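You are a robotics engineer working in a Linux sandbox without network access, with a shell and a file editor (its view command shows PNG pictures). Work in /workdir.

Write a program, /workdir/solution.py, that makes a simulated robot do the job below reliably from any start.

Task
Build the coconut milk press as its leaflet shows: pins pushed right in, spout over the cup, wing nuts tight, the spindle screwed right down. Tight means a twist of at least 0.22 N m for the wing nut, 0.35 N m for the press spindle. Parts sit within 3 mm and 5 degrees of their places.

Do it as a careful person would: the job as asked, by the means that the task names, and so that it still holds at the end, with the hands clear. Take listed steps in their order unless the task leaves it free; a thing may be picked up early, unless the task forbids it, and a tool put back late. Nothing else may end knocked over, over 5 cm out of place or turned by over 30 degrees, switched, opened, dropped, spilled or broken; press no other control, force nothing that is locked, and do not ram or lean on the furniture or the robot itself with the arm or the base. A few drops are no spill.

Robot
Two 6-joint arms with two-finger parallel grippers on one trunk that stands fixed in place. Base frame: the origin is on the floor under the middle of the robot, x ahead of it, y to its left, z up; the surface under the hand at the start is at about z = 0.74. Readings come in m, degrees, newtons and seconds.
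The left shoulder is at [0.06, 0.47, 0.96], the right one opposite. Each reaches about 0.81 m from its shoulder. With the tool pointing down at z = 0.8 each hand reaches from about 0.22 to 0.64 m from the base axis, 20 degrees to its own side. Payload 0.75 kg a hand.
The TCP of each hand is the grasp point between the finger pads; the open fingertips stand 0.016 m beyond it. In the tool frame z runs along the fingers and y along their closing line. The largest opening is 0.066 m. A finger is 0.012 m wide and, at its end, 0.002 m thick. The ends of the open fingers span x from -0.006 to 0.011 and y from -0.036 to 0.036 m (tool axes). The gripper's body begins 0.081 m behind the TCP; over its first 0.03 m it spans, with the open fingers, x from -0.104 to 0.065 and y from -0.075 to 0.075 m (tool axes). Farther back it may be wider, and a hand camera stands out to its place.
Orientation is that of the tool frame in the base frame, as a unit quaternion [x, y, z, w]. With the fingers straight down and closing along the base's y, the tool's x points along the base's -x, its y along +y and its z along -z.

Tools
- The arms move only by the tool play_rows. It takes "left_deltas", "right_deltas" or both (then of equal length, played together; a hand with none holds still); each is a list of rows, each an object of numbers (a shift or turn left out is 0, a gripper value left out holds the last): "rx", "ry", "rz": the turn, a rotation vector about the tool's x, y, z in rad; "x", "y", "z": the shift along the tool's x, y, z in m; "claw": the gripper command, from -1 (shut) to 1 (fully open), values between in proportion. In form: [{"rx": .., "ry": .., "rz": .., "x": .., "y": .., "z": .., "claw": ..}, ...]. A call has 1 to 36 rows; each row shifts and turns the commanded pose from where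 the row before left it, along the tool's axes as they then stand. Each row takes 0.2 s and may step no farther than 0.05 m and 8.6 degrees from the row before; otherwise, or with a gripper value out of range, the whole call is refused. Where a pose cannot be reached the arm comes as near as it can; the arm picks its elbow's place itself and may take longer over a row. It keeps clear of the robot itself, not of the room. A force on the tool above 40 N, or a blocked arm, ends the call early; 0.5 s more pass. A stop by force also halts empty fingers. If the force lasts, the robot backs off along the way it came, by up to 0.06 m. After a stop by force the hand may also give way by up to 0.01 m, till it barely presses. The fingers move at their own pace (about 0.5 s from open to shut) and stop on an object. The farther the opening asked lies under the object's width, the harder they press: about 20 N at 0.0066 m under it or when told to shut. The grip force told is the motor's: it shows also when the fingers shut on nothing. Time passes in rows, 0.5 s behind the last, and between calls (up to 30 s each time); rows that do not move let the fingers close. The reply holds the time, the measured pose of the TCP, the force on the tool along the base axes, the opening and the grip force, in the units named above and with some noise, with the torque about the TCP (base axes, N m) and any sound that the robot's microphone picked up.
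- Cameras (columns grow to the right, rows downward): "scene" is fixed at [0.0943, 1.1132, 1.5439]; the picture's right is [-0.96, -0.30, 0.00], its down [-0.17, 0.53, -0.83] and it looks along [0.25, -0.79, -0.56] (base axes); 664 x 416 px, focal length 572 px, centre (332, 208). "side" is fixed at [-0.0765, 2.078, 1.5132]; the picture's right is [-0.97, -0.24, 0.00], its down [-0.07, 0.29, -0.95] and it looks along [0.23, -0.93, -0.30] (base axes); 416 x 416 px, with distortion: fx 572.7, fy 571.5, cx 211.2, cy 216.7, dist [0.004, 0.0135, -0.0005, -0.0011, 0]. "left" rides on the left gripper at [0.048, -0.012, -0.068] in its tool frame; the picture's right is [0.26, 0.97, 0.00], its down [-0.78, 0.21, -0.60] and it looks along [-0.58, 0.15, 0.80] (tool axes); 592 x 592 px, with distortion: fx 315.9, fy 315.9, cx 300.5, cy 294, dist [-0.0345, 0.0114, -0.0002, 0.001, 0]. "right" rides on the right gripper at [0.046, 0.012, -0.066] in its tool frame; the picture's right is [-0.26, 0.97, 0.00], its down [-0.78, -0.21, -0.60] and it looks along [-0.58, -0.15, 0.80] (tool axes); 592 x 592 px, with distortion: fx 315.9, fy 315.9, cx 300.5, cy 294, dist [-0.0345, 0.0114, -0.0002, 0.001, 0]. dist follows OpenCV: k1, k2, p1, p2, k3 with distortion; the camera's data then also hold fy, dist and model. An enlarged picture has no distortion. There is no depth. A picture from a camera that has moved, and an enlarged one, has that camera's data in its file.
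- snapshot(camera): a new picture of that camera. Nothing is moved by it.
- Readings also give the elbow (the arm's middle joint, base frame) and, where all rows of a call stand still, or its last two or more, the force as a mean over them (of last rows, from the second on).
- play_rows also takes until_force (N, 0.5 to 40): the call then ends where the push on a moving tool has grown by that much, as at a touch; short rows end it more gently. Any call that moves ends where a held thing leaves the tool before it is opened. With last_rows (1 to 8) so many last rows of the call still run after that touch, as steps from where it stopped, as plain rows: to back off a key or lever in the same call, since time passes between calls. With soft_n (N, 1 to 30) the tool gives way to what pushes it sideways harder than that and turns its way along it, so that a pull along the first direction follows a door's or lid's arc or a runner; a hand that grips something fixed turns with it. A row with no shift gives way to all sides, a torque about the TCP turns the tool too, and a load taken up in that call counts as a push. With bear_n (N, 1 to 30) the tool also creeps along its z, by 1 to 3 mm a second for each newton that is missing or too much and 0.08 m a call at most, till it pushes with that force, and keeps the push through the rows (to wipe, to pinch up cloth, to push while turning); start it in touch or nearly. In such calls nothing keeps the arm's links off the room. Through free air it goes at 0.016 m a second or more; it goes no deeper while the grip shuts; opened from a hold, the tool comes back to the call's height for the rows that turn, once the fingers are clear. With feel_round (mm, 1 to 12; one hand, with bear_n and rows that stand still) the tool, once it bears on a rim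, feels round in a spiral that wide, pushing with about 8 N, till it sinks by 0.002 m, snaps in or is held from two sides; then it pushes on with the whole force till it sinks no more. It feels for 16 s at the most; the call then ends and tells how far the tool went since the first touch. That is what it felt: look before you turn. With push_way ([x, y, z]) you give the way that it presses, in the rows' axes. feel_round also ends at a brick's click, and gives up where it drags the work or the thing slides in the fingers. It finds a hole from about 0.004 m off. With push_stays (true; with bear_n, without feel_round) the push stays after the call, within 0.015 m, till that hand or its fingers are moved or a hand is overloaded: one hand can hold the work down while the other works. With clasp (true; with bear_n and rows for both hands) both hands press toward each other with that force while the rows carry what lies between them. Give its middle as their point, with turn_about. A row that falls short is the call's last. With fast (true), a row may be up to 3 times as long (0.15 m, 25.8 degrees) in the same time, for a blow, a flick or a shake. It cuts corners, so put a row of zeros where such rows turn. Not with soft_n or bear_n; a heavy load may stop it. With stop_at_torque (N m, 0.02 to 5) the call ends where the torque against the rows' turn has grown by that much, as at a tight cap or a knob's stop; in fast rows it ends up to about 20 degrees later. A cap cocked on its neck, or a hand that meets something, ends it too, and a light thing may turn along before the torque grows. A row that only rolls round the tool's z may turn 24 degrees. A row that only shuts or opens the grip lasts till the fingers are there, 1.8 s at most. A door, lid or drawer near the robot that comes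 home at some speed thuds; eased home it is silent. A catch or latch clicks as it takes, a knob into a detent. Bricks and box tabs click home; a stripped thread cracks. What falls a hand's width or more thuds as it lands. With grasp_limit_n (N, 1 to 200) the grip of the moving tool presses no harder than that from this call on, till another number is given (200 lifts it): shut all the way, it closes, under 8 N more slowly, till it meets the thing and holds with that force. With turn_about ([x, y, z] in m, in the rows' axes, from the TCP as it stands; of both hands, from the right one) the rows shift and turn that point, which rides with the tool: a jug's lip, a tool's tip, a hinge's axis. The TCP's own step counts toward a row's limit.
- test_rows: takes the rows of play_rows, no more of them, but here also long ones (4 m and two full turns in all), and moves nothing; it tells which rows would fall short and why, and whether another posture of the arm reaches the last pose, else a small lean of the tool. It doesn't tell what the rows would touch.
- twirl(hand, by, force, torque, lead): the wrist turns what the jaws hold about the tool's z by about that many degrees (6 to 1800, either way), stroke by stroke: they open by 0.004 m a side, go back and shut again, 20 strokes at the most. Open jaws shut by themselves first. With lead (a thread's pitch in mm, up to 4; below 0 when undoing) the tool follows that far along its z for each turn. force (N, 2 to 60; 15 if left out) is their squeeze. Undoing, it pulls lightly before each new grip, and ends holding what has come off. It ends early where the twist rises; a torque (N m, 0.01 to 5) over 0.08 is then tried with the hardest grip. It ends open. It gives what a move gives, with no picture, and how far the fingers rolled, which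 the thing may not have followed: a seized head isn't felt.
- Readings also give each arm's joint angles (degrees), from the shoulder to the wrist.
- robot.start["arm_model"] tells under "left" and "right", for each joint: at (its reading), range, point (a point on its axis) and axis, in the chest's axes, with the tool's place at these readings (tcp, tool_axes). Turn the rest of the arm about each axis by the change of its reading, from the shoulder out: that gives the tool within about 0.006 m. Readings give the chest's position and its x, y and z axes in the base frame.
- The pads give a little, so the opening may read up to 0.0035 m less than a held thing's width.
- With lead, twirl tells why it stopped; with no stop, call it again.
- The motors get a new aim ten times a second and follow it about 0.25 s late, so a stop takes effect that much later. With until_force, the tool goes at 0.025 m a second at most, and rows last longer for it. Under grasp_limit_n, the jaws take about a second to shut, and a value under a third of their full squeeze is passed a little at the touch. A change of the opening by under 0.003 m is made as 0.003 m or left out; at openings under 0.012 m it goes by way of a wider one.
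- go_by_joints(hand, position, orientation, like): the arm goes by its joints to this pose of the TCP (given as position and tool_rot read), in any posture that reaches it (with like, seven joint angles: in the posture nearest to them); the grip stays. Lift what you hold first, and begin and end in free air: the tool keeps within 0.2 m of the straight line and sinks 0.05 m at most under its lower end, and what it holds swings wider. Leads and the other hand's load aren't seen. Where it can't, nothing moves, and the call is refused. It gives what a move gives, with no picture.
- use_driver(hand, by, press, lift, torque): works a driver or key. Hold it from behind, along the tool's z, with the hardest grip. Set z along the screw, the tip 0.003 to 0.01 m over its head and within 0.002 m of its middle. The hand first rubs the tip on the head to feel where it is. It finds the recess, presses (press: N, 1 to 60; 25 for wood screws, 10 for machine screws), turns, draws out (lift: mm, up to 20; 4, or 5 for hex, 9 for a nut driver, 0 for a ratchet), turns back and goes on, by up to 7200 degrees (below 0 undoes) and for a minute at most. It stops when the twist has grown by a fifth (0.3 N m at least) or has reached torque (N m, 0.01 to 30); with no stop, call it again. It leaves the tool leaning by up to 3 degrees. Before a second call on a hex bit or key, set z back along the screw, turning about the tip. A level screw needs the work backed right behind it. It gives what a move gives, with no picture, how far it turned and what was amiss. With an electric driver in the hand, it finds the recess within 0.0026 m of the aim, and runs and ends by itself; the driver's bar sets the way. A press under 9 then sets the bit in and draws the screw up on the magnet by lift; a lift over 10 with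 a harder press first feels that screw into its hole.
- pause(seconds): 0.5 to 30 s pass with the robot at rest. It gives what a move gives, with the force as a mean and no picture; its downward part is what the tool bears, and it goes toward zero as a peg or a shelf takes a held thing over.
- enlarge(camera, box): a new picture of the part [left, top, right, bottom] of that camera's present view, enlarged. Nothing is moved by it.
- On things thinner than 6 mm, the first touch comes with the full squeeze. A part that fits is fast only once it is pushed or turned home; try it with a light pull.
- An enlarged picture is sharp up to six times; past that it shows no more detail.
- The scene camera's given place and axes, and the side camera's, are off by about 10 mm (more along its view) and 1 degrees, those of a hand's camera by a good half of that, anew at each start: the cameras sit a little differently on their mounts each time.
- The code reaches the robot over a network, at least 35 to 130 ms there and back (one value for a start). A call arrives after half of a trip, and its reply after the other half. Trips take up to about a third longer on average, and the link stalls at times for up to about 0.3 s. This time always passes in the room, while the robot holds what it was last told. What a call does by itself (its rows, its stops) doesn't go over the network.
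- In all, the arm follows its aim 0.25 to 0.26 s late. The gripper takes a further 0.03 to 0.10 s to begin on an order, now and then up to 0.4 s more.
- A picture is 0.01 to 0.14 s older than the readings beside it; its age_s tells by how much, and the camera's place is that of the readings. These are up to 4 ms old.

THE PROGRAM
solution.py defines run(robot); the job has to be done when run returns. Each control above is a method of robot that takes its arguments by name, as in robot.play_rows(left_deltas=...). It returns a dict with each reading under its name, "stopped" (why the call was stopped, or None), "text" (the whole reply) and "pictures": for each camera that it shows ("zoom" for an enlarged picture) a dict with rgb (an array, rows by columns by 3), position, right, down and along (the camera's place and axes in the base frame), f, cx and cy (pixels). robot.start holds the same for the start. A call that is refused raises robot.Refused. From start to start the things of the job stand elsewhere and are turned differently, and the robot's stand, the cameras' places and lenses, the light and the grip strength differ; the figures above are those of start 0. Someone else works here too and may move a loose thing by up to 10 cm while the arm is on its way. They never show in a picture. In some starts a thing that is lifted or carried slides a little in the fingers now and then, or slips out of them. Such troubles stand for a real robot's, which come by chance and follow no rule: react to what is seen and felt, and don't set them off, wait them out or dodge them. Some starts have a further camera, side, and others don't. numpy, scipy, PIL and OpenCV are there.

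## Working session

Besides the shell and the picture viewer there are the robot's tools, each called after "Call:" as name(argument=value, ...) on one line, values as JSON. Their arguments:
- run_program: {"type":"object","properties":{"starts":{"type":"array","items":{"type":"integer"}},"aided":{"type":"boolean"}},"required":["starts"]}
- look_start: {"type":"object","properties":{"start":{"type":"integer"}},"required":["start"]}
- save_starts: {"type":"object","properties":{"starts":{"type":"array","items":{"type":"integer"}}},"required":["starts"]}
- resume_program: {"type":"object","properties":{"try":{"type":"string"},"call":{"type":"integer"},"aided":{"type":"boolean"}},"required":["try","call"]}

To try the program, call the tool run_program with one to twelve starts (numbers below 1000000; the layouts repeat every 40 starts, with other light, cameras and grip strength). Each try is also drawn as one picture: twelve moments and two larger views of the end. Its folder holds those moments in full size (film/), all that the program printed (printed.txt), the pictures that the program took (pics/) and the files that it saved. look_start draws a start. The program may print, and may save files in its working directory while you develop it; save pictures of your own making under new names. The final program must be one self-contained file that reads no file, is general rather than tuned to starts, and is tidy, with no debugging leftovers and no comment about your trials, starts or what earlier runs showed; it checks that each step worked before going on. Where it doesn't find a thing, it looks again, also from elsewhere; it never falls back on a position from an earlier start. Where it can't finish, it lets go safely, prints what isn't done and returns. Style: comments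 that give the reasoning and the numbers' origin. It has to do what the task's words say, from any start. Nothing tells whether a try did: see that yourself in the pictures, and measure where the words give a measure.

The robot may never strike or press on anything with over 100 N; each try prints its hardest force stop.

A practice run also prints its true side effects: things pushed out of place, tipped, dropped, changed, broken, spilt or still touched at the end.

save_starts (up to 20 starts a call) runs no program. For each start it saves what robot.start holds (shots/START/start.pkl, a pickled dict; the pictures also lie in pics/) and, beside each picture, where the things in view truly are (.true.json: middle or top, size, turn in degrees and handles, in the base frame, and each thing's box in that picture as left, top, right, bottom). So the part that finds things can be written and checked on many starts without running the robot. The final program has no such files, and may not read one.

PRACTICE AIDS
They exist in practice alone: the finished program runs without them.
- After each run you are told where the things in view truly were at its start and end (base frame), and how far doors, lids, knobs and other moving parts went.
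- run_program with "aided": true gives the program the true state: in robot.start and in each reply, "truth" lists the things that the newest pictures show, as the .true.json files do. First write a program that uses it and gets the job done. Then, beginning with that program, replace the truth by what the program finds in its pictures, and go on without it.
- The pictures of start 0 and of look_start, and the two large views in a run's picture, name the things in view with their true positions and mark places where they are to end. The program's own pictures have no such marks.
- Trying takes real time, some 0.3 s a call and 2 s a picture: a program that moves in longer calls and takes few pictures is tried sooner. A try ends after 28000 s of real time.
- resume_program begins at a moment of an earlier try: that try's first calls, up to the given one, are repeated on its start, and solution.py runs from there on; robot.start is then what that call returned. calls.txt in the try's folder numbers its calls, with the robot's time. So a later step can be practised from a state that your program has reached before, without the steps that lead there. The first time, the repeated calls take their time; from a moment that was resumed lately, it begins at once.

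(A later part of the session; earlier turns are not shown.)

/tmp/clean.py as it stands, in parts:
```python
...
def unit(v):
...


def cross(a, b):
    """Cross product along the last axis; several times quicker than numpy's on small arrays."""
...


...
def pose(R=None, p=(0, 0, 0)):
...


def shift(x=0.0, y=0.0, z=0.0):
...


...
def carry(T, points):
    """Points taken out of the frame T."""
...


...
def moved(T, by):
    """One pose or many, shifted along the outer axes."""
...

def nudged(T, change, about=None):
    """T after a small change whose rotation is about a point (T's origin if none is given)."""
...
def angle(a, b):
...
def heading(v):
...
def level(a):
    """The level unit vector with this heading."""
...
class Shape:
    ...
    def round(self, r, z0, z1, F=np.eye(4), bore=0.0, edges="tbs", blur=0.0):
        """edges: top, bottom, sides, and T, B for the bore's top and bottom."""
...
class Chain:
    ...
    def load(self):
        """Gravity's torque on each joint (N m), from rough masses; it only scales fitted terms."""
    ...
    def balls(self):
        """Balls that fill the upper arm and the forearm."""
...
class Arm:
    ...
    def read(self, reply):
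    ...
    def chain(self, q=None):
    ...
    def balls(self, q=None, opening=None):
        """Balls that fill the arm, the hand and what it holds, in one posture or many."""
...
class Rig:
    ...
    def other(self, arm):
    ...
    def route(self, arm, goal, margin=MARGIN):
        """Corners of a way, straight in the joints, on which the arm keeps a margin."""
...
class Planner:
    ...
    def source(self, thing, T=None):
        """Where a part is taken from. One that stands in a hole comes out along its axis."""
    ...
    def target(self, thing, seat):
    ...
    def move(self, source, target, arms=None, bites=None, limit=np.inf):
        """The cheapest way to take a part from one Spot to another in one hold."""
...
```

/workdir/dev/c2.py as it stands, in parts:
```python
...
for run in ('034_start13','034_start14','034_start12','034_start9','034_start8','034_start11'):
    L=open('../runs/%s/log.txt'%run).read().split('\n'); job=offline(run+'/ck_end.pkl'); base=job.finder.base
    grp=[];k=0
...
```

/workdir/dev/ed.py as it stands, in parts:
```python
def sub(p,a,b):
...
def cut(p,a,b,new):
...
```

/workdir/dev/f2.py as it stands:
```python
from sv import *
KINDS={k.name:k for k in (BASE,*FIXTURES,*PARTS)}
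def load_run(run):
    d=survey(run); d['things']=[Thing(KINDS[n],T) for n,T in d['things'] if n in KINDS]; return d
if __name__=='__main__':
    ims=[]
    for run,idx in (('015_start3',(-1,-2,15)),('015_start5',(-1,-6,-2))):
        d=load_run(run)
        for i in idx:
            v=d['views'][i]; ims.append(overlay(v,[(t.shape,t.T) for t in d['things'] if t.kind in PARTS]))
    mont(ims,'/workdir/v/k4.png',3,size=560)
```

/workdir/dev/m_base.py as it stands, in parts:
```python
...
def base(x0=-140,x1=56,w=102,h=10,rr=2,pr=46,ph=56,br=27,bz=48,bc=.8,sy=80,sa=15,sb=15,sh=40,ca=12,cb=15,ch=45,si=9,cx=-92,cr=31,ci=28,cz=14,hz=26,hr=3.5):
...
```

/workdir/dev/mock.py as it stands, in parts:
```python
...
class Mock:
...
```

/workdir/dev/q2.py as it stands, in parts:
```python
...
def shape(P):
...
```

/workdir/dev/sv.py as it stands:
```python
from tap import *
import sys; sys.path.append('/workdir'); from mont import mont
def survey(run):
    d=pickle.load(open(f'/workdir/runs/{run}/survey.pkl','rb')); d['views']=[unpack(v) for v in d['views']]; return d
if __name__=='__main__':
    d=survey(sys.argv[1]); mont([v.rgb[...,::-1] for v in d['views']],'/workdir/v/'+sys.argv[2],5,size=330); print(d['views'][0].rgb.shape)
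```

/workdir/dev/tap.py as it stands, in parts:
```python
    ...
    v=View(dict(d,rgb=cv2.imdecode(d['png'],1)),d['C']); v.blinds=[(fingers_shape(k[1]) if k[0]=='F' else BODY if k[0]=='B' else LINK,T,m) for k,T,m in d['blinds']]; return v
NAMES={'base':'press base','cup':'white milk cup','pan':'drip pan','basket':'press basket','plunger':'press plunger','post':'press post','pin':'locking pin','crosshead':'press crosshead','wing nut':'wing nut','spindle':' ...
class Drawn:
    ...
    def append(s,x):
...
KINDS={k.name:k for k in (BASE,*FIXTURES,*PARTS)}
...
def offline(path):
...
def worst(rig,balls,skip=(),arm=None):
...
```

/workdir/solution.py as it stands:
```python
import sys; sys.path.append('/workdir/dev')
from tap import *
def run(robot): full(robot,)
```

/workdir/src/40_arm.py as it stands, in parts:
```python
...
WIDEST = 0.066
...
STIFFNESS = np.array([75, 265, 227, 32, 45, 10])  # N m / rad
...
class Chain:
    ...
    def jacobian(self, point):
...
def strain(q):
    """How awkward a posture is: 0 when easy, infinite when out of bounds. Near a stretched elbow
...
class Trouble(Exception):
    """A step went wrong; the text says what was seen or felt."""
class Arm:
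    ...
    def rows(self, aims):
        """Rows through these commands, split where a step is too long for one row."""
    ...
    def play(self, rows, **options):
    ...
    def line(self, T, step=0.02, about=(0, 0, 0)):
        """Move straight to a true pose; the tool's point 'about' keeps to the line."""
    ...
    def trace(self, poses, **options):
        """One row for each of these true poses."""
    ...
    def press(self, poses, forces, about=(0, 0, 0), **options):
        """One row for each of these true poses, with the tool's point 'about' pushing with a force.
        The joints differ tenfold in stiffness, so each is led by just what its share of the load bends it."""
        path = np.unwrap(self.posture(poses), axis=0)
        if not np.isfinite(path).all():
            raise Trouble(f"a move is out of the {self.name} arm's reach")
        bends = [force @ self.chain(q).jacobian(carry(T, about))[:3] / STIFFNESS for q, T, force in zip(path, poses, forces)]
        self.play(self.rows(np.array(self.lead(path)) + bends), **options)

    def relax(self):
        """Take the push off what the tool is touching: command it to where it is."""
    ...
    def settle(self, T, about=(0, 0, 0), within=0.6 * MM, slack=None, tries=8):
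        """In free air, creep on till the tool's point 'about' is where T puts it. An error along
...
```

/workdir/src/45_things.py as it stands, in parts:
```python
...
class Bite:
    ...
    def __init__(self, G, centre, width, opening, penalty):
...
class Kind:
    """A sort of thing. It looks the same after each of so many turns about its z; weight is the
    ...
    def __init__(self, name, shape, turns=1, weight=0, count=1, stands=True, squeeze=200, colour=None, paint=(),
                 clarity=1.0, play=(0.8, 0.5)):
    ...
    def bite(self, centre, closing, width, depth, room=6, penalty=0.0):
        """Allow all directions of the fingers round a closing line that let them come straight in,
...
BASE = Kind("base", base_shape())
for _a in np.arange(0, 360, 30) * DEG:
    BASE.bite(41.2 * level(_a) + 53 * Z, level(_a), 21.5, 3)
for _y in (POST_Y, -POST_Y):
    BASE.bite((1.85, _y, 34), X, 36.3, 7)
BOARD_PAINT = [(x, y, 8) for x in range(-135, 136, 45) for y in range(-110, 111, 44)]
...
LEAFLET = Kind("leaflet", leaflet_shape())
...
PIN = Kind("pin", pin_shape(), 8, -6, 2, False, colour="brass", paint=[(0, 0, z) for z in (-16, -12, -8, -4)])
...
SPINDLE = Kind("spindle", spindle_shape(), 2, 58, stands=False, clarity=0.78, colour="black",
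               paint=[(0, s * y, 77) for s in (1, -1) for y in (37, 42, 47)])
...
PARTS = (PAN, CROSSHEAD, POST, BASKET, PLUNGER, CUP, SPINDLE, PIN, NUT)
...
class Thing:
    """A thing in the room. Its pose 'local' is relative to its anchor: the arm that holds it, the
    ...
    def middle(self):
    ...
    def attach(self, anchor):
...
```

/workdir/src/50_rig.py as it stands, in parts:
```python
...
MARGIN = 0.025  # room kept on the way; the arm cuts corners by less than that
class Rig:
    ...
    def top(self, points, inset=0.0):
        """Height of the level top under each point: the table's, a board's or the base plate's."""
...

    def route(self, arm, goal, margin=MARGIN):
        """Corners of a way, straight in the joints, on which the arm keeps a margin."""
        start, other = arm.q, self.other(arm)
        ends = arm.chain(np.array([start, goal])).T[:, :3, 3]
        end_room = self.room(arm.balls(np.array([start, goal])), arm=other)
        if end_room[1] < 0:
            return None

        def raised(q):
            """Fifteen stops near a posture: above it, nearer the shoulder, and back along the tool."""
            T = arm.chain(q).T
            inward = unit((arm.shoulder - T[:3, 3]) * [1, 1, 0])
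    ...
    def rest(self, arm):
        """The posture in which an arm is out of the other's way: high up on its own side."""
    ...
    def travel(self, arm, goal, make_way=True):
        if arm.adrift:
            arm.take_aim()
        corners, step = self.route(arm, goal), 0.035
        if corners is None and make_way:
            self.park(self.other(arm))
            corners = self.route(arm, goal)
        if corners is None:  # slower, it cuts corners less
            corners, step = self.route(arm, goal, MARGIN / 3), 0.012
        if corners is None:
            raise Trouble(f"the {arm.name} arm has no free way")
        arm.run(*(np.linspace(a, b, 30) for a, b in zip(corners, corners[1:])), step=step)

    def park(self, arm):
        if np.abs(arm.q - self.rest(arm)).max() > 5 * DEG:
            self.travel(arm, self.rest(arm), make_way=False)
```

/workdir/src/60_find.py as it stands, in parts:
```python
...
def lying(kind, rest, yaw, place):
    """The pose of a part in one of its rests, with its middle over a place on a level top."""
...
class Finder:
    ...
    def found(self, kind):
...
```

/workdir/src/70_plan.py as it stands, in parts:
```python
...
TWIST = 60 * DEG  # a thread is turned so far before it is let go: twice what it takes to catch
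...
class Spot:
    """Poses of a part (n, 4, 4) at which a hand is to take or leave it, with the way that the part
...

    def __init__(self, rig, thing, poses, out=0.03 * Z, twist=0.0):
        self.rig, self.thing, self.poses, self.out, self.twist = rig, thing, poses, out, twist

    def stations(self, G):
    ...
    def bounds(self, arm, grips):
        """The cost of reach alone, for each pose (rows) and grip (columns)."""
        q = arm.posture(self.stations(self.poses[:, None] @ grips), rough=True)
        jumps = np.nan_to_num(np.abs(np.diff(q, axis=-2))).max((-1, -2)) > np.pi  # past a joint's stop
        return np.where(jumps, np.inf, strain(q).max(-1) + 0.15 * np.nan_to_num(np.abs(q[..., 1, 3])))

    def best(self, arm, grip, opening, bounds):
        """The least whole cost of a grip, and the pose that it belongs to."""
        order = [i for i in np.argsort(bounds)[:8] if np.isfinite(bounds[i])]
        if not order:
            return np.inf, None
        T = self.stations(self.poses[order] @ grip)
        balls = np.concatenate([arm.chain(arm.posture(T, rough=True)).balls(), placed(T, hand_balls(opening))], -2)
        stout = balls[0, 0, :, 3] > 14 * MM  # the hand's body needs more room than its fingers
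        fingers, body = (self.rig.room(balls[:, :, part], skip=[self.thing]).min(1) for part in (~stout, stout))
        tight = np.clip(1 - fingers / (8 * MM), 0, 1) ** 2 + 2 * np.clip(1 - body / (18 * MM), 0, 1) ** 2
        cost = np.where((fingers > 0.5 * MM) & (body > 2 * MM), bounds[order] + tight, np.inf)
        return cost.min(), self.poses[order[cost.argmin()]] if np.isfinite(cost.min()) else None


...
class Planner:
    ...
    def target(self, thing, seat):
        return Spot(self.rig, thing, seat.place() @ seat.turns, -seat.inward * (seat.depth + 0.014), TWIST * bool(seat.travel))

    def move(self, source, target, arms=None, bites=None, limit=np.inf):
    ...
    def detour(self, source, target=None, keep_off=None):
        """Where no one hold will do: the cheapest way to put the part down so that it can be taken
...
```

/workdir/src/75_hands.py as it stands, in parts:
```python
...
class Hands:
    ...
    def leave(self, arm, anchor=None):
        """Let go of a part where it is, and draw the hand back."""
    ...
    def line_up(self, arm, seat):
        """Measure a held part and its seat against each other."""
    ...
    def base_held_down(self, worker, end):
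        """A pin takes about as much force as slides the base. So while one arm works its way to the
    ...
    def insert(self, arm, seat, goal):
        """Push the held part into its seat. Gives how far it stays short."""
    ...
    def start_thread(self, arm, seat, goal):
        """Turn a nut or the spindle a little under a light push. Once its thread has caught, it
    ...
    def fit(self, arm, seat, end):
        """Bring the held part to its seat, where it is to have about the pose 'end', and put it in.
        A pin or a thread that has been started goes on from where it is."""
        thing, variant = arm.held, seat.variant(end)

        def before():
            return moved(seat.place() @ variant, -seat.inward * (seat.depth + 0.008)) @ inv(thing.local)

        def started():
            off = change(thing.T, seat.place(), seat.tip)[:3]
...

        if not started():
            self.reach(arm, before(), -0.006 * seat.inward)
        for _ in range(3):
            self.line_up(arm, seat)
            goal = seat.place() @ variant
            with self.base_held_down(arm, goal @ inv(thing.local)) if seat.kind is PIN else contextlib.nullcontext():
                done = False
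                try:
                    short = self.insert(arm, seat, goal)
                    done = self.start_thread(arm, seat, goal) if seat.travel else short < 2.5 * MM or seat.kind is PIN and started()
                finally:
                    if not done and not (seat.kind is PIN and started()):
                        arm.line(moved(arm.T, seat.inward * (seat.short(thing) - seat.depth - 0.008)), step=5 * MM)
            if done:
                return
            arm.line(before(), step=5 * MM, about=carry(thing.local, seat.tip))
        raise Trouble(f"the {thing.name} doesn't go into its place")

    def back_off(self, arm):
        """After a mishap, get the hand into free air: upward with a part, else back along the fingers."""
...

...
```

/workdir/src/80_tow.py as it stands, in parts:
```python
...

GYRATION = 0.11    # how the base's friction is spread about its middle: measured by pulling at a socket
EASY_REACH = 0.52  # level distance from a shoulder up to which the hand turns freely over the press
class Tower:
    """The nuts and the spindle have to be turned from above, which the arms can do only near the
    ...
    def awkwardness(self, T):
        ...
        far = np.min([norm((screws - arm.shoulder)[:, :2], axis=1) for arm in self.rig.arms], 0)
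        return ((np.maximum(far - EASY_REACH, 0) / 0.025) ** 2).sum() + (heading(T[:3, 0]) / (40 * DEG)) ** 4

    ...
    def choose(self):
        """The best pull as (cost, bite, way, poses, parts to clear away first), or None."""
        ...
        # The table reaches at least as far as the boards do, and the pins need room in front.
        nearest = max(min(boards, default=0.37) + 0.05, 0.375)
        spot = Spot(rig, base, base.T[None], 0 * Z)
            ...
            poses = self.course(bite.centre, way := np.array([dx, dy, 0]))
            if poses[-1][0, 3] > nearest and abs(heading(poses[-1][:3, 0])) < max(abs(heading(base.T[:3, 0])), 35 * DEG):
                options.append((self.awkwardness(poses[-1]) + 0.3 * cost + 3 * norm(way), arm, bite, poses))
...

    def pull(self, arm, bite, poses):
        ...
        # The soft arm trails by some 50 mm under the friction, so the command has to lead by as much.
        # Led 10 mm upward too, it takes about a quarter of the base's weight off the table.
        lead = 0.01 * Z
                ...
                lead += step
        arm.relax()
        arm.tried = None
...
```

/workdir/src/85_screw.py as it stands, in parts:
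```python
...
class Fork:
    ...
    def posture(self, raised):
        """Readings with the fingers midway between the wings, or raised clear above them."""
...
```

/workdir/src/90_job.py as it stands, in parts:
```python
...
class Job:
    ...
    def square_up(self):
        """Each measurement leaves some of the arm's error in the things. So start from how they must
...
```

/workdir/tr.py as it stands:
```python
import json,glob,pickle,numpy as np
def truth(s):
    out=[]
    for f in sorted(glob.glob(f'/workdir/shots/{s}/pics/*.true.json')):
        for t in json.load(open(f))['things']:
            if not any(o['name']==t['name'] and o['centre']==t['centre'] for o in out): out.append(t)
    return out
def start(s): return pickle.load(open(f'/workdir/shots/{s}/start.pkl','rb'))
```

```bash
cd /workdir; for s in 8 9 11 12 13 14; do echo "-- $s"; W=150 dev/lg 034_start$s "## tow" "## cup" | grep -v "hover\|score\|checkpoint\|##"; done; cat dev/p1.py
```

```text
-- 8
tow 30.568249672477542 ('right', ([-0.04, -0.02, 0.05]), ([ 0.38, -0.04]), (1.0010066028861242), [])
 width 21.5 of 21.5 [ 0.23 -0.57 -0.69 0.07 -0.22 -0.16]
 STOP 88 stopped in row 4 (right hand): the held thing left the tool; the commanded pose is now the measured one
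tow 29.189333161101157 ('right', ([-0.04, 0. , 0.05]), ([ 0.39, -0.05]), (1.1062060645125287), [])
 width 20.5 of 21.5 [ 0.02 0.13 0.64 0.1 -0.14 -0.1 ]
 STOP 108 stopped in row 15 (right hand): the held thing left the tool; the commanded pose is now the measured one
tow 5.531543310930745 ('left', ([0. , 0.08, 0.03]), ([ 0.38, -0.05]), (0.2715630781188528), [])
 width 36.3 of 36.3 [-0.28 0.18 1.21 -0.03 0.02 -0.04]
 behind [-15.87 -9.4 -0. ] [11.3 -6.5 -7.3] 0.004441932498326806
 behind [-11.3 -9.81 -0. ] [12.5 -1.2 -3.9] 0.004712167013904867
 behind [-9.98 -9.02 -0. ] [ 4.2 13.9 1.5] 0.004715600574225376
 behind [-3.48 -5.29 -0. ] [ 2.2 16.7 2.4] 0.004944165769445896
 behind [-3.28 -5.01 -0. ] [ 0.7 21.1 4.2] 0.004959012229013626
tow 0.5865281442172804 None
-- 9
tow 60.76630278513075 ('left', ([0. , 0.08, 0.03]), ([0.43, 0.03]), (15.461281707309789), [])
Trouble: the base isn't where it was seen.
tow 104.43033180826443 ('right', ([ 0. , -0.08, 0.03]), ([0.53, 0.02]), (64.06214126457425), [])
 width 36.4 of 36.3 [-0.22 -0.16 0.01 -0.03 0.05 -0.26]
 behind [-26.73 34.85 0. ] [12.9 -0.5 -7.7] -0.0013274917095837946
 behind [-14.95 20.93 0. ] [ -2.7 -17.3 0. ] -0.001232765119714485
 behind [-6.58 6.68 0. ] [ -4.6 -18.6 -0.3] -0.0010394284145326393
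 behind [ 2.6 -5.3 -0. ] [ -2. -15.4 -4.3] 0.00023939557545049617
tow 74.01557417871668 ('right', ([ 0. , -0.08, 0.03]), ([ 0.53, -0.03]), (69.44249802642456), [])
 width 36.4 of 36.3 [ 0.01 -1.21 1.17 -0.04 0.2 -0.16]
 behind [ 10.46 -17.48 -0. ] [ 9.3 14.3 -9.7] 0.005359173599850164
 behind [ 9.06 -10.81 -0. ] [ 8.4 16.2 -9.3] 0.006163240527813585
 behind [ 7.45 -6.42 -0. ] [-3.6 7.5 -2.5] 0.006556689651163294
 behind [ 5.86 -3.83 -0. ] [-11.4 3. -0.5] 0.006682050627724534
 behind [ 4.68 -2.43 -0. ] [-14.2 -0.3 0.5] 0.006575998038919173
tow 62.8716145092753 ('right', ([ 0. , -0.08, 0.03]), ([ 0.52, -0.02]), (56.97245716225757), [])
 width 36.4 of 36.3 [ 0.05 -1.26 -0.74 -0.07 0.08 -0.47]
 behind [-4.5 1.04 -0. ] [15.6 12. -8.8] 0.0006089759145513352
tow 58.80558158829602 None
-- 11
tow 42.852836457908815 ('left', ([-0.04, 0. , 0.05]), ([0.38, 0.05]), (1.2261619210826098), [])
 width 20.3 of 21.5 [-1.13 0.18 0.53 -0.01 0.14 0.13]
 behind [-39.65 -25.35 -0. ] [19.2 -4. -8.7] 0.0023923675775157083
 behind [-17.76 -15.1 -0. ] [12.4 5. -3. ] 0.00406655474546469
 STOP 86 stopped in row 1 (left hand): the held thing left the tool; the commanded pose is now the measured one
tow 4.673646275386905 ('left', ([ 0.04, -0.02, 0.05]), ([0.38, 0.04]), (0.43534396498081), [])
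 width 21.7 of 21.5 [-0.37 -0.56 2.45 -0.12 -0.05 -0.35]
 behind [-28.88 -29.35 0. ] [ 0.7 12.9 -0.3] -0.0005311740360486317
 behind [-22.08 -20.15 -0. ] [-1.1 19.3 0.6] 0.0006903406690466074
 behind [-8.67 -2.13 -0. ] [ 2.2 17.6 -0.7] 0.0006477465843479635
 behind [ 1.31 6.21 -0. ] [18.7 -6.1 -4.9] 0.0005004013421183728
 behind [ 5. 7.44 -0. ] [ 20. -12.4 -7.2] 0.0009992253028867637
 behind [ 7.69 8.02 -0. ] [ 18.8 -14.6 -6.4] 0.0018221985224043946
tow 0.3598797744051838 None
-- 12
tow 31.357186799133245 ('right', ([ 0. , -0.08, 0.03]), ([0.38, 0.03]), (1.4442298123306543), [])
 width 36.4 of 36.3 [-0.05 -0.93 -0.89 -0.14 -0.07 -0.47]
 behind [-24.33 20.97 0. ] [12.4 3.5 -5.8] -0.0014339442453169537
 behind [-9.66 12.57 0. ] [ 2. -14.1 -0.1] -0.0012566854343569744
 behind [-0.97 3.32 0. ] [ 2. -18.4 -0.3] -0.0006012622994683303
tow 4.5908496281834585 ('left', ([0. , 0.08, 0.03]), ([0.38, 0.03]), (1.65202438230794), [])
 width 36.4 of 36.3 [ 0.67 0.01 -0.28 -0.02 -0.11 0.18]
 behind [-1.35 2.18 -0. ] [ 11.5 -11.5 -9.4] 0.0030793111771968418
tow 1.875272627227438 None
-- 13
tow 41.82717614996098 ('left', ([-0.04, 0. , 0.05]), ([0.39, 0.13]), (0.25558251225302325), [])
 width 20.3 of 21.5 [ 0.15 -0.01 -0.5 -0.09 -0.19 0.08]
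 behind [-15.31 -8.58 -0. ] [ 13.4 -5.2 -10. ] 0.0031436736133716447
 behind [-6.87 -7.83 -0. ] [ 14.3 -4.7 -11.3] 0.0038658388948132894
 STOP 87 stopped in row 5 (left hand): the held thing left the tool; the commanded pose is now the measured one
tow 0.1300041699142091 None
-- 14
tow 69.07350930736119 ('right', ([ 0. , -0.08, 0.03]), ([ 0.51, -0.04]), (54.09992638556652), [])
 width 36.3 of 36.3 [ 0.92 1.23 1.69 0.22 -0.12 0.07]
 behind [-12.75 18.44 -0. ] [13.2 2.5 -9.2] 0.0009119132711469247
 behind [-9.93 16.9 -0. ] [ 0.7 -11.6 -0.4] 0.0013715925430862752
 behind [-3.33 10.25 -0. ] [ -8. -20.6 2.4] 0.002140386513442505
 behind [-0.46 1.49 -0. ] [ -6.3 -19.6 -0.9] 0.0018260940057395203
tow 60.023601714001444 None
# offline check of the planner on a surveyed start
from f2 import *
import mock
def world(run):
    d=load_run(run); job=Job(mock.Mock(0)); job.rig.things+=d['things']; job.finder.base=job.finder.found(BASE)[0]; return job
def dry(job):
    tower=Tower(job.rig,job.hands,job.planner); planner=job.planner; base=job.finder.base
    for _ in range(5):
        t0=time.time(); arm,bite,poses,near=tower.choose()
        print('tow %.1f'%tower.awkwardness(base.T),base.T[:2,3],arm and (arm.name,bite.centre,poses[-1][:2,3],round(heading(poses[-1][:3,0])/DEG),round(tower.awkwardness(poses[-1]),1),[t.name for t in near]),'%.1fs'%(time.time()-t0))
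        if not arm: break
        if near:
            plan=planner.detour(planner.source(near[0]),keep_off=lambda p: norm(poses[:,:2,3]-p[:2],axis=1).min()<.18+near[0].shape.size); near[0].T=plan.end; print('  clear',plan.cost,plan.end[:3,3],'%.1fs'%(time.time()-t0)); continue
        base.T=poses[-1]
    for name in ('cup','left post','right post','left pin','right pin','pan','basket','plunger','crosshead','left nut','right nut','spindle'):
        seat=job.seat(name); t0=time.time()
        for _ in range(2):
            loose=[t for t in job.finder.found(seat.kind) if not t.seat]
            plan,thing=min(((planner.move(planner.source(t),planner.target(t,seat)),t) for t in loose),key=lambda o:o[0].cost)
            print(name,'%.2f'%plan.cost,plan.arm and (plan.arm.name,plan.bite.centre/MM,round(angle(plan.start[:3,:3]@plan.bite.G[:3,2],-Z)/DEG),round(angle(plan.end[:3,:3]@plan.bite.G[:3,2],-Z)/DEG)),'%.1fs'%(time.time()-t0))
            if plan.cost<=3: break
            d=planner.detour(planner.source(thing),planner.target(thing,seat)); print('   detour %.2f'%d.cost,d.arm and (d.arm.name,d.end[:3,3],d.end[2,:3]),'%.1fs'%(time.time()-t0))
            if d.cost+1.5>=plan.cost: break
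            thing.T=d.end
        thing.T=seat.place(); thing.attach(seat.guides[0]); thing.seat=name
if __name__=='__main__':
    for r in sys.argv[1:]: dry(world(r))
```

```bash
cd /workdir/dev; cat > t5.py <<'E'
from tap import *
import re
pulls=[]
for s in (8,9,11,12,13,14):
    run='034_start%d'%s; job=offline(run+'/ck_tow.pkl'); P={}
    for arm,q,seen,cov,spell in job.eyes.sightings: P.setdefault(spell,[]).append(arm.chain(q).T@arm.mount@seen)
    P=[pose(rot(Z*np.mean([heading(T[:3,0]) for T in v])),np.mean([T[:3,3] for T in v],0)) for v in P.values()]
    H=[np.array(eval(m[1])) for m in re.finditer(r"^tow \S+ \('\w+', array\((\[.*?\])\)",re.sub(r'\. ','.0 ',open('../runs/%s/log.txt'%run).read()),re.M)]
    for h,A,B in zip(H,P,P[1:]):
        way=carry(B,h)-carry(A,h); way[2]=0; d=heading(B[:3,0])-heading(A[:3,0])
        print(s,h,'from',A[:2,3].round(3),'%.0f'%(heading(A[:3,0])/DEG),'to',B[:2,3].round(3),'%.0f'%(heading(B[:3,0])/DEG),'way',(way[:2]/MM).round(0),end=' model ')
        for g,c in ((.11,-.025),(.09,-.025),(.075,-.025),(.09,-.015)):
            T=A
            for _ in range(10):
                at=carry(T,h); arm=(at-carry(T,c*X))*[1,1,0]; T=nudged(T,np.r_[way,cross(arm,way)/(g*g+arm@arm)]/10,at)
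            print('%.0f'%(heading(T[:3,0])/DEG),end=' ')
        print()
from importlib import import_module
import sys; sys.path.append('..'); tr=import_module('tr')
B=[next(t for t in tr.truth(s) if t['name']=='press base') for s in range(40)]
print([(round(b['centre'][0],2),round(b['centre'][1],2),round(b['yaw'])) for b in B])
print(sorted(round(min(t['centre'][0] for t in tr.truth(s) if 'board' in t['name']),2) for s in range(40)))
E
python t5.py; sed -n 1,30p f2.py | cut -c1-200; cat mock.py | head -40 | cut -c1-200
```

```text
8 [-0.04 -0.02  0.05] from [ 0.49 -0.02] 2 to [ 0.49 -0.02] 2 way [-2. -2.] model 2 2 2 2 
8 [-0.04  0.    0.05] from [ 0.49 -0.02] 2 to [ 0.41 -0.07] 2 way [-76. -45.] model 5 6 8 8 
8 [0.   0.08 0.03] from [ 0.41 -0.07] 2 to [ 0.38 -0.04] 20 way [-55.  17.] model 16 20 23 19 
9 [0.   0.08 0.03] from [ 0.53 -0.  ] -4 to [ 0.58 -0.02] -13 way [ 63. -21.] model -20 -25 -28 -25 
9 [ 0.   -0.08  0.03] from [ 0.58 -0.02] -13 to [0.54 0.01] -39 way [-77.  49.] model -33 -38 -44 -40 
9 [ 0.   -0.08  0.03] from [0.54 0.01] -39 to [ 0.53 -0.02] -31 way [ -3. -36.] model -36 -36 -35 -34 
9 [ 0.   -0.08  0.03] from [ 0.53 -0.02] -31 to [ 0.52 -0.02] -34 way [-10.  -1.] model -33 -34 -35 -34 
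11 [-0.04  0.    0.05] from [0.52 0.05] 1 to [0.4  0.07] 5 way [-117.   15.] model -0 -1 -1 -1 
11 [ 0.04 -0.02  0.05] from [0.4  0.07] 5 to [0.37 0.04] -4 way [-32. -33.] model -5 -8 -11 -8 
12 [ 0.   -0.08  0.03] from [0.49 0.01] 6 to [0.39 0.02] -42 way [-163.   29.] model -33 -44 -54 -45 
12 [0.   0.08 0.03] from [0.39 0.02] -42 to [0.38 0.03] -36 way [-14.  13.] model -37 -36 -35 -36 
13 [-0.04  0.    0.05] from [0.52 0.09] 3 to [0.39 0.14] 1 way [-129.   55.] model -1 -3 -5 -6 
14 [ 0.   -0.08  0.03] from [ 0.54 -0.05] -22 to [ 0.52 -0.05] -37 way [-44.  13.] model -33 -36 -39 -36 
[(0.5, 0.07, -97), (0.47, 0.03, -91), (0.42, -0.04, -92), (0.51, 0.01, -88), (0.48, 0.07, -108), (0.49, -0.05, -96), (0.49, 0.09, -83), (0.43, 0.06, -93), (0.46, -0.02, -88), (0.5, 0.0, -94), (0.5, -0.04, -84), (0.48, 0.05, -89), (0.46, 0.01, -84), (0.49, 0.08, -88), (0.51, -0.04, -112), (0.5, 0.01, -83), (0.49, 0.15, -86), (0.45, 0.06, -86), (0.53, -0.04, -99), (0.53, 0.01, -87), (0.5, 0.07, -99), (0.46, 0.01, -103), (0.49, -0.03, -79), (0.41, -0.0, -80), (0.49, -0.05, -76), (0.46, 0.02, -113), (0.51, 0.0, -79), (0.47, 0.15, -90), (0.46, 0.06, -81), (0.5, 0.01, -100), (0.5, 0.01, -91), (0.47, 0.1, -92), (0.48, 0.12, -90), (0.47, 0.07, -83), (0.51, 0.02, -92), (0.41, -0.01, -92), (0.49, 0.01, -90), (0.48, 0.02, -90), (0.54, 0.07, -86), (0.51, 0.03, -120)]
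[0.39, 0.42, 0.42, 0.42, 0.44, 0.45, 0.45, 0.45, 0.45, 0.45, 0.46, 0.46, 0.46, 0.46, 0.46, 0.46, 0.46, 0.46, 0.47, 0.47, 0.47, 0.47, 0.47, 0.47, 0.47, 0.47, 0.47, 0.47, 0.47, 0.47, 0.47, 0.47, 0.47, 0.47, 0.48, 0.51, 0.52, 0.52, 0.52, 0.54]
from sv import *
KINDS={k.name:k for k in (BASE,*FIXTURES,*PARTS)}
def load_run(run):
    d=survey(run); d['things']=[Thing(KINDS[n],T) for n,T in d['things'] if n in KINDS]; return d
if __name__=='__main__':
    ims=[]
    for run,idx in (('015_start3',(-1,-2,15)),('015_start5',(-1,-6,-2))):
        d=load_run(run)
        for i in idx:
            v=d['views'][i]; ims.append(overlay(v,[(t.shape,t.T) for t in d['things'] if t.kind in PARTS]))
    mont(ims,'/workdir/v/k4.png',3,size=560)
# minimal stand-in robot: ideal arms, checks row limits
import load; load.sources(globals(),'40')
import sys; sys.path.append('/workdir'); from tr import start
class Mock:
    class Refused(Exception): pass
    def __init__(s,n):
        s.start=start(n); s.sh={h:np.array([.06,.47*(1 if h=='left' else -1),.96]) for h in HANDS}; s.sg={h:np.array([k,1,1,k,1,k]) for h,k in zip(HANDS,(-1,1))}
        s.q={h:np.array(s.start[h+'_joint angles'])[[0,1,3,4,5,6]]*DEG*s.sg[h] for h in HANDS}; s.w={h:.066 for h in HANDS}; s.t=0; s.calls=0
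    def reply(s):
        r=dict(stopped=None,text='',time_s=s.t); s.calls+=1
        for h in HANDS:
            r[h+'_joint angles']=np.insert(s.q[h]*s.sg[h]/DEG,2,0); r[h+'_position']=Chain(s.sh[h],s.q[h]).T[:3,3]; r[h+'_contact_force']=r[h+'_moment']=np.zeros(3); r[h+'_grip_width']=s.w[h]
        return r
    def goto(s,h,T):
        o=joints_for(s.sh[h],T); q=o; assert np.isfinite(q).all(); s.q[h]=q
    def play_rows(s,**k):
        for h in HANDS:
            rows=k.get(h+'_deltas',[]); assert len(rows)<=36
            for r in rows:
                v=np.array([r.get(x,0) for x in('x','y','z','rx','ry','rz')]); assert norm(v[:3])<=.05 and norm(v[3:])<=(8.6 if v[:5].any() else 24)*DEG
                s.goto(h,Chain(s.sh[h],s.q[h]).T@pose(rot(v[3:]),v[:3])); s.t+=.2
                if 'claw' in r: s.w[h]=.033*(r['claw']+1)
        s.t+=.6; return s.reply()
    def go_by_joints(s,hand,position,orientation,like=None):
        o=np.array(orientation); s.goto(hand,pose(rot(unit(o[:3])*2*np.arctan2(norm(o[:3]),o[3])),position)); return s.reply()
    def enlarge(s,camera,box):
        assert 0<=box[0]<box[2]<=592 and 0<=box[1]<box[3]<=592,box
        r=s.reply(); r['pictures']={'zoom':s.start['pictures'][camera]}; return r
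    def pause(s,seconds): s.t+=seconds; return s.reply()
if __name__=='__main__':
    import runpy, os; os.chdir('/tmp'); m=Mock(0); runpy.run_path('/workdir/solution.py')['run'](m); print(m.t,m.calls)
```

```bash
cd /workdir/dev; python - <<'E'
import sys; sys.path.append('..')
from tr import *
import collections
C=collections.defaultdict(collections.Counter)
for s in range(40):
    T=truth(s)
    for t in T: C[t['name']][int(round(t.get('tilt',0)/5)*5)]+=1
for k,v in C.items(): print(k,sum(v.values()),sorted(v.items()))
for t in truth(3):
    if t['name'] in('press post','locking pin','wing nut','press spindle','press leaflet'): print({k:v for k,v in t.items() if k not in('box',)})
E
```

```text
press base 40 [(0, 40)]
white milk cup 40 [(0, 29), (10, 1), (15, 8), (20, 2)]
drip pan 40 [(0, 39), (10, 1)]
press basket 40 [(0, 22), (5, 10), (10, 8)]
press plunger 40 [(0, 32), (10, 8)]
press post 80 [(0, 80)]
locking pin 80 [(0, 67), (5, 4), (10, 1), (20, 1), (30, 2), (90, 2), (135, 3)]
press crosshead 40 [(0, 40)]
wing nut 80 [(0, 4), (45, 1), (70, 1), (85, 1), (90, 67), (105, 2), (120, 1), (125, 1), (135, 2)]
press spindle 40 [(0, 2), (80, 3), (90, 29), (95, 4), (100, 1), (105, 1)]
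press frame board 40 [(0, 40)]
press basket board 38 [(0, 38)]
press leaflet 5 [(0, 5)]
stirrer pan 2 [(0, 2)]
{'name': 'press post', 'centre': [0.556, -0.164, 0.831], 'size': [0.016, 0.016, 0.166], 'yaw': -85.0, 'tilt': 0, 'foot_top_z': [0.748, 0.914]}
{'name': 'locking pin', 'centre': [0.393, -0.194, 0.755], 'size': [0.014, 0.051, 0.014], 'yaw': -177.0, 'tilt': 0, 'foot_top_z': [0.748, 0.762]}
{'name': 'press post', 'centre': [0.561, -0.223, 0.831], 'size': [0.016, 0.016, 0.166], 'yaw': -85.0, 'tilt': 0, 'foot_top_z': [0.748, 0.914]}
{'name': 'locking pin', 'centre': [0.355, -0.275, 0.755], 'size': [0.014, 0.051, 0.014], 'yaw': 110.0, 'tilt': 0, 'foot_top_z': [0.748, 0.762]}
{'name': 'wing nut', 'centre': [0.354, -0.386, 0.756], 'size': [0.042, 0.017, 0.023], 'yaw': -102.0, 'tilt': 90, 'foot_top_z': [0.748, 0.765]}
{'name': 'wing nut', 'centre': [0.434, -0.361, 0.756], 'size': [0.042, 0.017, 0.023], 'yaw': 77.0, 'tilt': 90, 'foot_top_z': [0.748, 0.765]}
{'name': 'press spindle', 'centre': [0.62, -0.39, 0.752], 'size': [0.11, 0.024, 0.086], 'yaw': 126.0, 'tilt': 90, 'foot_top_z': [0.735, 0.769]}
```

```bash
cd /workdir/dev; cat > t6.py <<'E'
from tap import *
job=offline('034_start8/ck_rightpin.pkl'); rig=job.rig; job.square_up()
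D=pickle.load(open('../runs/034_start8/data.pkl','rb'))
seat=job.seat('pan'); pan=job.finder.found(PAN)[0]; src=job.planner.source(pan)
plan=job.planner.move(src,job.planner.target(pan,seat)); arm=plan.arm
for d in D[-28:-8]: print(d[0],d[1],[(x[1]/DEG).round(0).tolist() for x in d[2]]) if d[0] in (478,480,482,484,486,488,490) else 0
arm.q=arm.posture(moved(pan.T@plan.bite.G,src.out)); arm.width=.003
pan.anchor,pan.local=arm,inv(plan.bite.G); arm.held,arm.bite=pan,plan.bite
before=moved(seat.place(),-seat.inward*(seat.depth+.014))@inv(pan.local); goal=arm.posture(before)
print(arm.q/DEG,goal/DEG); print('start',worst(rig,arm.balls(),arm=rig.other(arm)),'goal',worst(rig,arm.balls(goal),arm=rig.other(arm)))
print(rig.route(arm,goal))
for t in rig.things: print(t.name,t.middle.round(3))
E
python t6.py
```

```text
478 play_rows [[-55.0, 39.0, 93.0, 9.0, 75.0, -165.0], [13.0, 3.0, 146.0, 99.0, 40.0, 162.0]]
480 play_rows [[-55.0, 39.0, 93.0, 10.0, 76.0, -166.0], [13.0, 3.0, 146.0, 99.0, 40.0, 162.0]]
482 play_rows [[-55.0, 36.0, 93.0, 10.0, 79.0, -165.0], [13.0, 3.0, 146.0, 99.0, 40.0, 162.0]]
484 play_rows [[-55.0, 36.0, 93.0, 10.0, 79.0, -165.0], [0.0, -27.0, 110.0, -3.0, 81.0, -5.0]]
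486 enlarge [[-55.0, 36.0, 93.0, 10.0, 79.0, -165.0], [0.0, -27.0, 110.0, -3.0, 81.0, -5.0]]
488 enlarge [[-55.0, 36.0, 93.0, 10.0, 79.0, -165.0], [0.0, -27.0, 110.0, -3.0, 81.0, -5.0]]
490 play_rows [[-35.0, 43.0, 72.0, -16.0, 87.0, 88.0], [0.0, -27.0, 110.0, -3.0, 82.0, -5.0]]
[ -54.81   35.86   92.39    9.93   79.49 -164.83] [ -68.71   52.71   52.25   28.99   82.54 -110.48]
start [(27.1, 'post'), (27.5, 'basket board'), (35.5, 'arm')] goal [(4.2, 'post'), (12.0, 'post'), (14.0, 'base')]
None
robot's platform [-0.16  0.    0.42]
base [ 0.35 -0.06  0.77]
leaflet [0.83 0.01 0.87]
frame board [ 0.47 -0.32  0.77]
basket board [0.46 0.25 0.74]
pan [0.36 0.2  0.79]
crosshead [ 0.48 -0.31  0.76]
post [ 0.41 -0.12  0.83]
basket [0.6  0.27 0.78]
plunger [0.57 0.15 0.78]
cup [ 0.29 -0.08  0.77]
spindle [ 0.57 -0.4   0.76]
wing nut [ 0.33 -0.34  0.75]
wing nut [ 0.41 -0.34  0.75]
post [0.36 0.03 0.83]
pin [0.35 0.03 0.77]
pin [ 0.4  -0.12  0.77]
```

```bash
cd /workdir/dev; cp -r ../src /tmp/src_bak3; python - <<'E'
from ed import *
sub('45_things.py','''    BASE.bite((1.85, _y, 34), X, 36.3, 7)''','''    BASE.bite((1.85, _y, 34), X, 36.3, 7).bite((-6, _y, 33), Y, 28.8, 7, room=4, penalty=0.5)''')
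sub('45_things.py','''    BASE.bite(41.2 * level(_a) + 53 * Z, level(_a), 21.5, 3)''','''    BASE.bite(41.2 * level(_a) + 53 * Z, level(_a), 21.5, 3, penalty=1)''')
sub('80_tow.py','GYRATION = 0.11 ','GYRATION = 0.095')
sub('80_tow.py','(heading(T[:3, 0]) / (40 * DEG)) ** 4','(heading(T[:3, 0]) / (15 * DEG)) ** 2')
sub('80_tow.py','0.05, 0.375)','0.05, 0.385)')
sub('80_tow.py','max(abs(heading(base.T[:3, 0])), 35 * DEG)','max(abs(heading(base.T[:3, 0])), 30 * DEG)')
cut('80_tow.py','        # Led 10 mm upward too','        arm.relax()','''        # Led 10 mm upward too, it takes about a quarter of the base's weight off the table; but that
        # would draw the fingers off the pedestal's low wall.
        lead = (0.01 if bite.centre[2] < SOCKET_TOP * MM else -0.004) * Z
        with contextlib.suppress(Trouble):  # if the base slips or the arm is blocked, this pull is over
            arm.line(moved(arm.T, lead))
            arm.line(moved(end, lead), step=0.008)
            for _ in range(6):
                behind = (end - arm.T)[:3, 3] * [1, 1, 0]
                print('   behind', behind / MM, arm.force, arm.T[2, 3] - end[2, 3])
                step = behind * min(0.6, 0.02 / norm(behind))
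                if norm(behind) < 8 * MM or norm(arm.force) > 30 or norm(lead + behind) > 0.08:
                    break
                arm.trace([moved(end, lead + step * t) for t in (0.25, 0.5, 0.75, 1, 1, 1)])
                lead += step
''')
sub('40_arm.py','''        bends = [force @ self.chain(q).jacobian(carry(T, about))[:3] / STIFFNESS for q, T, force in zip(path, poses, forces)]
        self.play(self.rows(np.array(self.lead(path)) + bends), **options)''','''        aims = self.lead(path)
        for aim, q, T, force in zip(aims, path, poses, forces):
            J = self.chain(q).jacobian(carry(T, about))[:3]
            bend = force @ J / STIFFNESS
            aim += bend / max(norm(J @ bend) / 0.075, 1)  # with a lead of 0.1 m the robot calls the arm blocked
        self.play(self.rows(aims), **options)''')
sub('70_plan.py','''    def __init__(self, rig, thing, poses, out=0.03 * Z, twist=0.0):
        self.rig, self.thing, self.poses, self.out, self.twist = rig, thing, poses, out, twist
''','''    def __init__(self, rig, thing, poses, out=0.03 * Z, twist=0.0, push=0 * Z):
        self.rig, self.thing, self.poses, self.out, self.twist, self.push = rig, thing, poses, out, twist, push
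''')
sub('70_plan.py','''        return np.where(jumps, np.inf, strain(q).max(-1) + 0.15 * np.nan_to_num(np.abs(q[..., 1, 3])))''','''        # The first joint is soft: on a lever of 0.45 m it gives 20 N, on one of 0.6 m only 12 N.
        weak = (max(abs(cross(self.poses[0][:3, 3] - arm.shoulder, self.push)[2]) - 0.42, 0) / 0.07) ** 2
        return np.where(jumps, np.inf, strain(q).max(-1) + 0.15 * np.nan_to_num(np.abs(q[..., 1, 3])) + weak)''')
sub('70_plan.py','''        return Spot(self.rig, thing, seat.place() @ seat.turns, -seat.inward * (seat.depth + 0.014), TWIST * bool(seat.travel))''','''        return Spot(self.rig, thing, seat.place() @ seat.turns, -seat.inward * (seat.depth + 0.014),
                    TWIST * bool(seat.travel), seat.inward * (seat.kind is PIN))''')
sub('70_plan.py','''tight = np.clip(1 - fingers / (8 * MM), 0, 1) ** 2 +''','''tight = 2 * np.clip(1 - fingers / (9 * MM), 0, 1) ** 2 +''')
sub('50_rig.py','''    def route(self, arm, goal, margin=MARGIN):
        """Corners of a way, straight in the joints, on which the arm keeps a margin."""
        start, other = arm.q, self.other(arm)
''','''    def way_out(self, arm, q):
        """Readings along a straight way from a cramped posture into the open: the way with most room."""
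        T = arm.chain(q).T
        ways = [Z, -T[:3, 2], unit(Z - T[:3, 2])] + [unit(level(a) + up * Z) for a in np.arange(12) * np.pi / 6 for up in (0.1, 1)]
        far = np.arange(0, 0.2, 0.008)
        paths = arm.posture([[moved(T, way * f) for f in far] for way in ways])
        reached = np.isfinite(strain(paths)) & (np.abs(paths - q).max(-1) < 90 * DEG)
        room = np.where(reached, self.room(arm.balls(np.nan_to_num(paths)), arm=self.other(arm)), -1)
        worth = np.minimum.accumulate(room + 0.003 * (far < 0.01), 1) + 0.5 * np.minimum(room, MARGIN) - 0.02 * far
        way, steps = np.unravel_index(worth.argmax(), worth.shape)
        return paths[way, :steps + 1]

    def route(self, arm, goal, margin=MARGIN, start=None):
        """Corners of a way, straight in the joints, on which the arm keeps a margin."""
        start, other = arm.q if start is None else start, self.other(arm)
''')
cut('50_rig.py','        corners, step = self.route(arm, goal), 0.035','    def park(','''        corners, step, first, last = self.route(arm, goal), 0.035, [], []
        if corners is None and make_way:
            self.park(self.other(arm))
            corners = self.route(arm, goal)
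        if corners is None and self.room(arm.balls(goal), arm=self.other(arm)) > 0:
            first, last = self.way_out(arm, arm.q), self.way_out(arm, goal)[::-1]
            corners = self.route(arm, last[0], start=first[-1])
            if corners is None:  # slower, it cuts corners less
                corners, step = self.route(arm, last[0], MARGIN / 3, first[-1]), 0.012
        if corners is None:
            raise Trouble(f"the {arm.name} arm has no free way")
        if len(first) > 1:
            arm.run(first, step=0.008)
        arm.run(*(np.linspace(a, b, 30) for a, b in zip(corners, corners[1:])), step=step)
        if len(last) > 1:
            arm.settle(arm.chain(last[0]).T, within=2 * MM, tries=2)
            arm.run(last, step=0.008)

''')
cut('75_hands.py','''        for _ in range(3):
            self.line_up(arm, seat)''','    def back_off','''        for _ in range(3):
            self.line_up(arm, seat)
            goal = seat.place() @ variant
            with self.base_held_down(arm, goal @ inv(thing.local)) if seat.kind is PIN else contextlib.nullcontext():
                try:
                    short = self.insert(arm, seat, goal)
                    if self.start_thread(arm, seat, goal) if seat.travel else short < 2.5 * MM or seat.kind is PIN and started():
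                        return
                    arm.line(moved(arm.T, seat.inward * (seat.short(thing) - seat.depth - 0.008)), step=5 * MM)
                except Trouble:
                    if seat.short(thing) < seat.depth - 3 * MM:  # it sticks: better to take it anew
                        self.leave(arm, self.finder.base)
                    raise
            arm.line(before(), step=5 * MM, about=carry(thing.local, seat.tip))
        raise Trouble(f"the {thing.name} doesn't go into its place")

''')
E
cat > p2.py <<'E'
# planner dry run on worlds made from the truth
from tap import *
import mock, sys; sys.path.append('/workdir'); from tr import truth
RN={v:k for k,v in NAMES.items()}
def world(s):
    job=Job(mock.Mock(s)); rig=job.rig; TT=[t for t in truth(s) if t['name'] in RN]; rnd=np.random.default_rng(s)
    for t in sorted(TT,key=lambda t:KINDS[RN[t['name']]] in PARTS):
        k=KINDS[RN[t['name']]]; c=np.array(t['centre']); y=(t['yaw']+90)*DEG
        if k not in PARTS: T=lying(k,np.eye(4),y,[c[0],c[1],TABLE])
        elif k.stands or k is SPINDLE and t['tilt']<5: T=pose(rot(y*Z),c-rot(y*Z)@k.shape.middle)
        else:
            want=90 if k is PIN else t['tilt']; rest=min(k.rests,key=lambda R:abs(angle(R[:3,2],Z)/DEG-want))
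            T=lying(k,rest,rnd.uniform(0,7),[c[0],c[1],rig.top(c[None])[0]])
        rig.things.append(Thing(k,T))
    job.finder.base=b=job.finder.found(BASE)[0]
    if not job.finder.found(LEAFLET): rig.things.append(Thing(LEAFLET,shift(.82,0.02,TABLE)))
    for a in rig.arms: a.q=rig.rest(a); a.adrift=False
    return job
def tow(job,out):
    tower=Tower(job.rig,job.hands,job.planner); planner=job.planner; base=job.finder.base
    st=lambda: '(%.0f %.0f %+.0f)'%(*base.T[:2,3]/MM,heading(base.T[:3,0])/DEG); out.append(st())
    for _ in range(8):
        arm,bite,poses,near=tower.choose()
        if not arm: break
        if near:
            plan=planner.detour(planner.source(near[0]),keep_off=lambda p: norm(poses[:,:2,3]-p[:2],axis=1).min()<.18+near[0].shape.size)
            if plan.arm: near[0].T=plan.end
            else: tower.fixed.append(near[0])
            out.append('clr:'+near[0].name+('' if plan.arm else '!')); continue
        base.T=poses[-1]; out.append(arm.name[0].upper()+('p' if bite.centre[2]>.05 else 'x' if bite.width>30 else 'y'))
    out.append(st()+'=%.1f'%tower.awkwardness(base.T))
def steps(job,out):
    planner,rig=job.planner,job.rig
    for name in STEPS:
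        seat=job.seat(name); tag=''
        for _ in range(3):
            loose=[t for t in job.finder.found(seat.kind) if not t.seat]
            if not loose: return out.append('no '+name)
            plan,thing=min(((planner.move(planner.source(t),planner.target(t,seat)),t) for t in loose),key=lambda o:o[0].cost)
            if plan.cost<=3: break
            d=planner.detour(planner.source(thing),planner.target(thing,seat))
            if d.cost+1.5>=plan.cost: break
            thing.T=d.end; tag+='d%.0f'%d.cost
        if plan.arm:
            arm=plan.arm; arm.width=plan.bite.width*MM; arm.q=arm.posture(moved(plan.start@plan.bite.G,planner.source(thing).out)); thing.anchor,thing.local=arm,inv(plan.bite.G); arm.held=thing
            goal=arm.posture(moved(plan.end@plan.bite.G,-seat.inward*(seat.depth+.014)))
            if rig.route(arm,goal) is None:
                f,l=rig.way_out(arm,arm.q),rig.way_out(arm,goal); tag+='w' if rig.route(arm,l[-1],start=f[-1]) is not None else 'W' if rig.route(arm,l[-1],MARGIN/3,f[-1]) is not None else 'NOWAY'
            arm.held=None; arm.q=rig.rest(arm); arm.width=WIDEST; thing.anchor=None
        if plan.cost>3 or tag: out.append('%s:%s%s%.1f'%(''.join(w[0] for w in name.split()[:-1])+name.split()[-1][:3],tag,'>' if tag else '',plan.cost))
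        thing.T=seat.place()@shift(z=-seat.travel); thing.attach(job.finder.base); thing.seat=name
if __name__=='__main__':
    for s in eval(sys.argv[2]):
        job=world(s); out=[]; t0=time.time()
        if 'f' in sys.argv[1]: job.finder.base.T=moved(job.finder.base.T,.06*X)
        tow(job,out)
        if 's' in sys.argv[1]: steps(job,out)
        print(s,*out,'%.0fs'%(time.time()-t0),flush=True)
E
export OMP_NUM_THREADS=1 OPENBLAS_NUM_THREADS=1; (timeout 500 python p2.py t "range(0,40,2)" > /tmp/a.txt 2>&1 &  timeout 500 python p2.py t "range(1,40,2)" > /tmp/b.txt 2>&1; wait); sort -n /tmp/a.txt /tmp/b.txt
```

```text
0 (534 68 -7) Lp (399 55 -4)=2.6 1s
1 (501 29 -1) Lp (396 44 -2)=2.0 1s
2 (449 -36 -2) Rp (389 -36 -2)=1.6 2s
3 (541 6 +2) Lx clr:plunger Lp Lx (385 27 +5)=1.8 4s
4 (511 61 -18) Lp (412 127 -6)=1.1 1s
5 (524 -55 -6) Rp (389 -40 -6)=2.1 1s
6 (527 89 +7) Lp (392 130 +1)=0.5 1s
7 (464 54 -3) Lp (389 111 -8)=1.0 2s
8 (493 -22 +2) Rp (388 -36 +3)=1.3 1s
9 (533 2 -4) Lx Rx (386 33 -0)=1.3 2s
10 (530 -40 +6) clr:plunger Lx Rp (395 -110 +5)=1.4 3s
11 (516 49 +1) Lp (396 48 +1)=2.3 1s
12 (491 11 +6) Lp (388 33 +16)=3.9 1s
13 (527 83 +2) Lp (392 125 -2)=0.5 1s
14 (541 -48 -22) Rx Rp Rp Rx Rp Lx (424 32 -6)=5.7 3s
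15 (536 13 +7) Lx Lp clr:pin! Lp (432 51 +27)=18.1 6s
16 (520 156 +4) Lp (445 198 -1)=0.0 2s
17 (486 62 +4) Lp (396 118 -2)=1.1 1s
18 (557 -47 -9) Rx Rp Rp Lx (414 29 -5)=4.3 3s
19 (562 17 +3) clr:pan! Rx Lp Lx (422 41 -10)=5.1 3s
20 (531 60 -9) Lp (386 129 +6)=0.6 1s
21 (494 -2 -13) Lx Rp (385 36 -1)=1.2 2s
22 (523 -24 +11) Rx Lx (389 -39 -10)=2.7 2s
23 (438 3 +10) Rp (386 -32 -3)=1.5 2s
24 (519 -39 +14) Rp (391 -35 -4)=2.1 1s
25 (487 6 -23) Lp (389 43 -9)=1.5 1s
26 (537 9 +11) Lx Lp Lp (422 28 +14)=8.7 2s
27 (503 146 +0) Lp (413 160 -1)=0.0 2s
28 (494 67 +9) Lp (389 122 +2)=0.8 1s
29 (532 0 -10) Lx Rx (387 34 +9)=2.3 2s
30 (531 14 -1) clr:plunger clr:pin Lx Lp Lx Lp (385 37 +11)=2.4 9s
31 (507 104 -2) Lp (387 104 -2)=1.6 2s
32 (516 116 +0) clr:basket Lp (411 158 -4)=0.1 3s
33 (507 77 +7) Lp (387 146 -1)=0.0 1s
34 (540 21 -2) Lx Lp Lp (388 26 +12)=2.9 2s
35 (440 -6 -2) Lp (386 -36 +7)=1.3 2s
36 (525 15 +0) Rx clr:pan! Lp Lp (385 47 -8)=1.1 4s
37 (509 23 +0) Lp Lx (386 19 +8)=2.6 2s
38 (572 75 +4) Lx Lp clr:pin! Lp (388 51 +7)=2.5 4s
39 (533 16 -30) Rx (530 -27 -28)=65.0 0s
```

```bash
cd /workdir/dev; cat > t7.py <<'E'
from p2 import *
import collections
for c,dep,room in (((-6,80,33),7,4),((-8,80,36),6,3.5),((-10,80,34),5,3.5),((-6,80,40),5,3.5)):
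    k=Kind('b',BASE.shape).bite(c,Y,28.8,dep,room=room); print(c,dep,room,sorted({round(np.arctan2(b.G[0,2],-b.G[2,2])/DEG) for b in k.bites}))
print(sorted({round(np.arctan2(b.G[1,2],-b.G[2,2])/DEG) for b in BASE.bites if b.width>30 and b.centre[1]>0}))
E
python t7.py
```

```text
(-6, 80, 33) 7 4 []
(-8, 80, 36) 6 3.5 [70]
(-10, 80, 34) 5 3.5 [60, 70]
(-6, 80, 40) 5 3.5 []
[-100, -90, -80, -70, -60, -50, -40, -30, -20, -10, 0, 10, 20]
```

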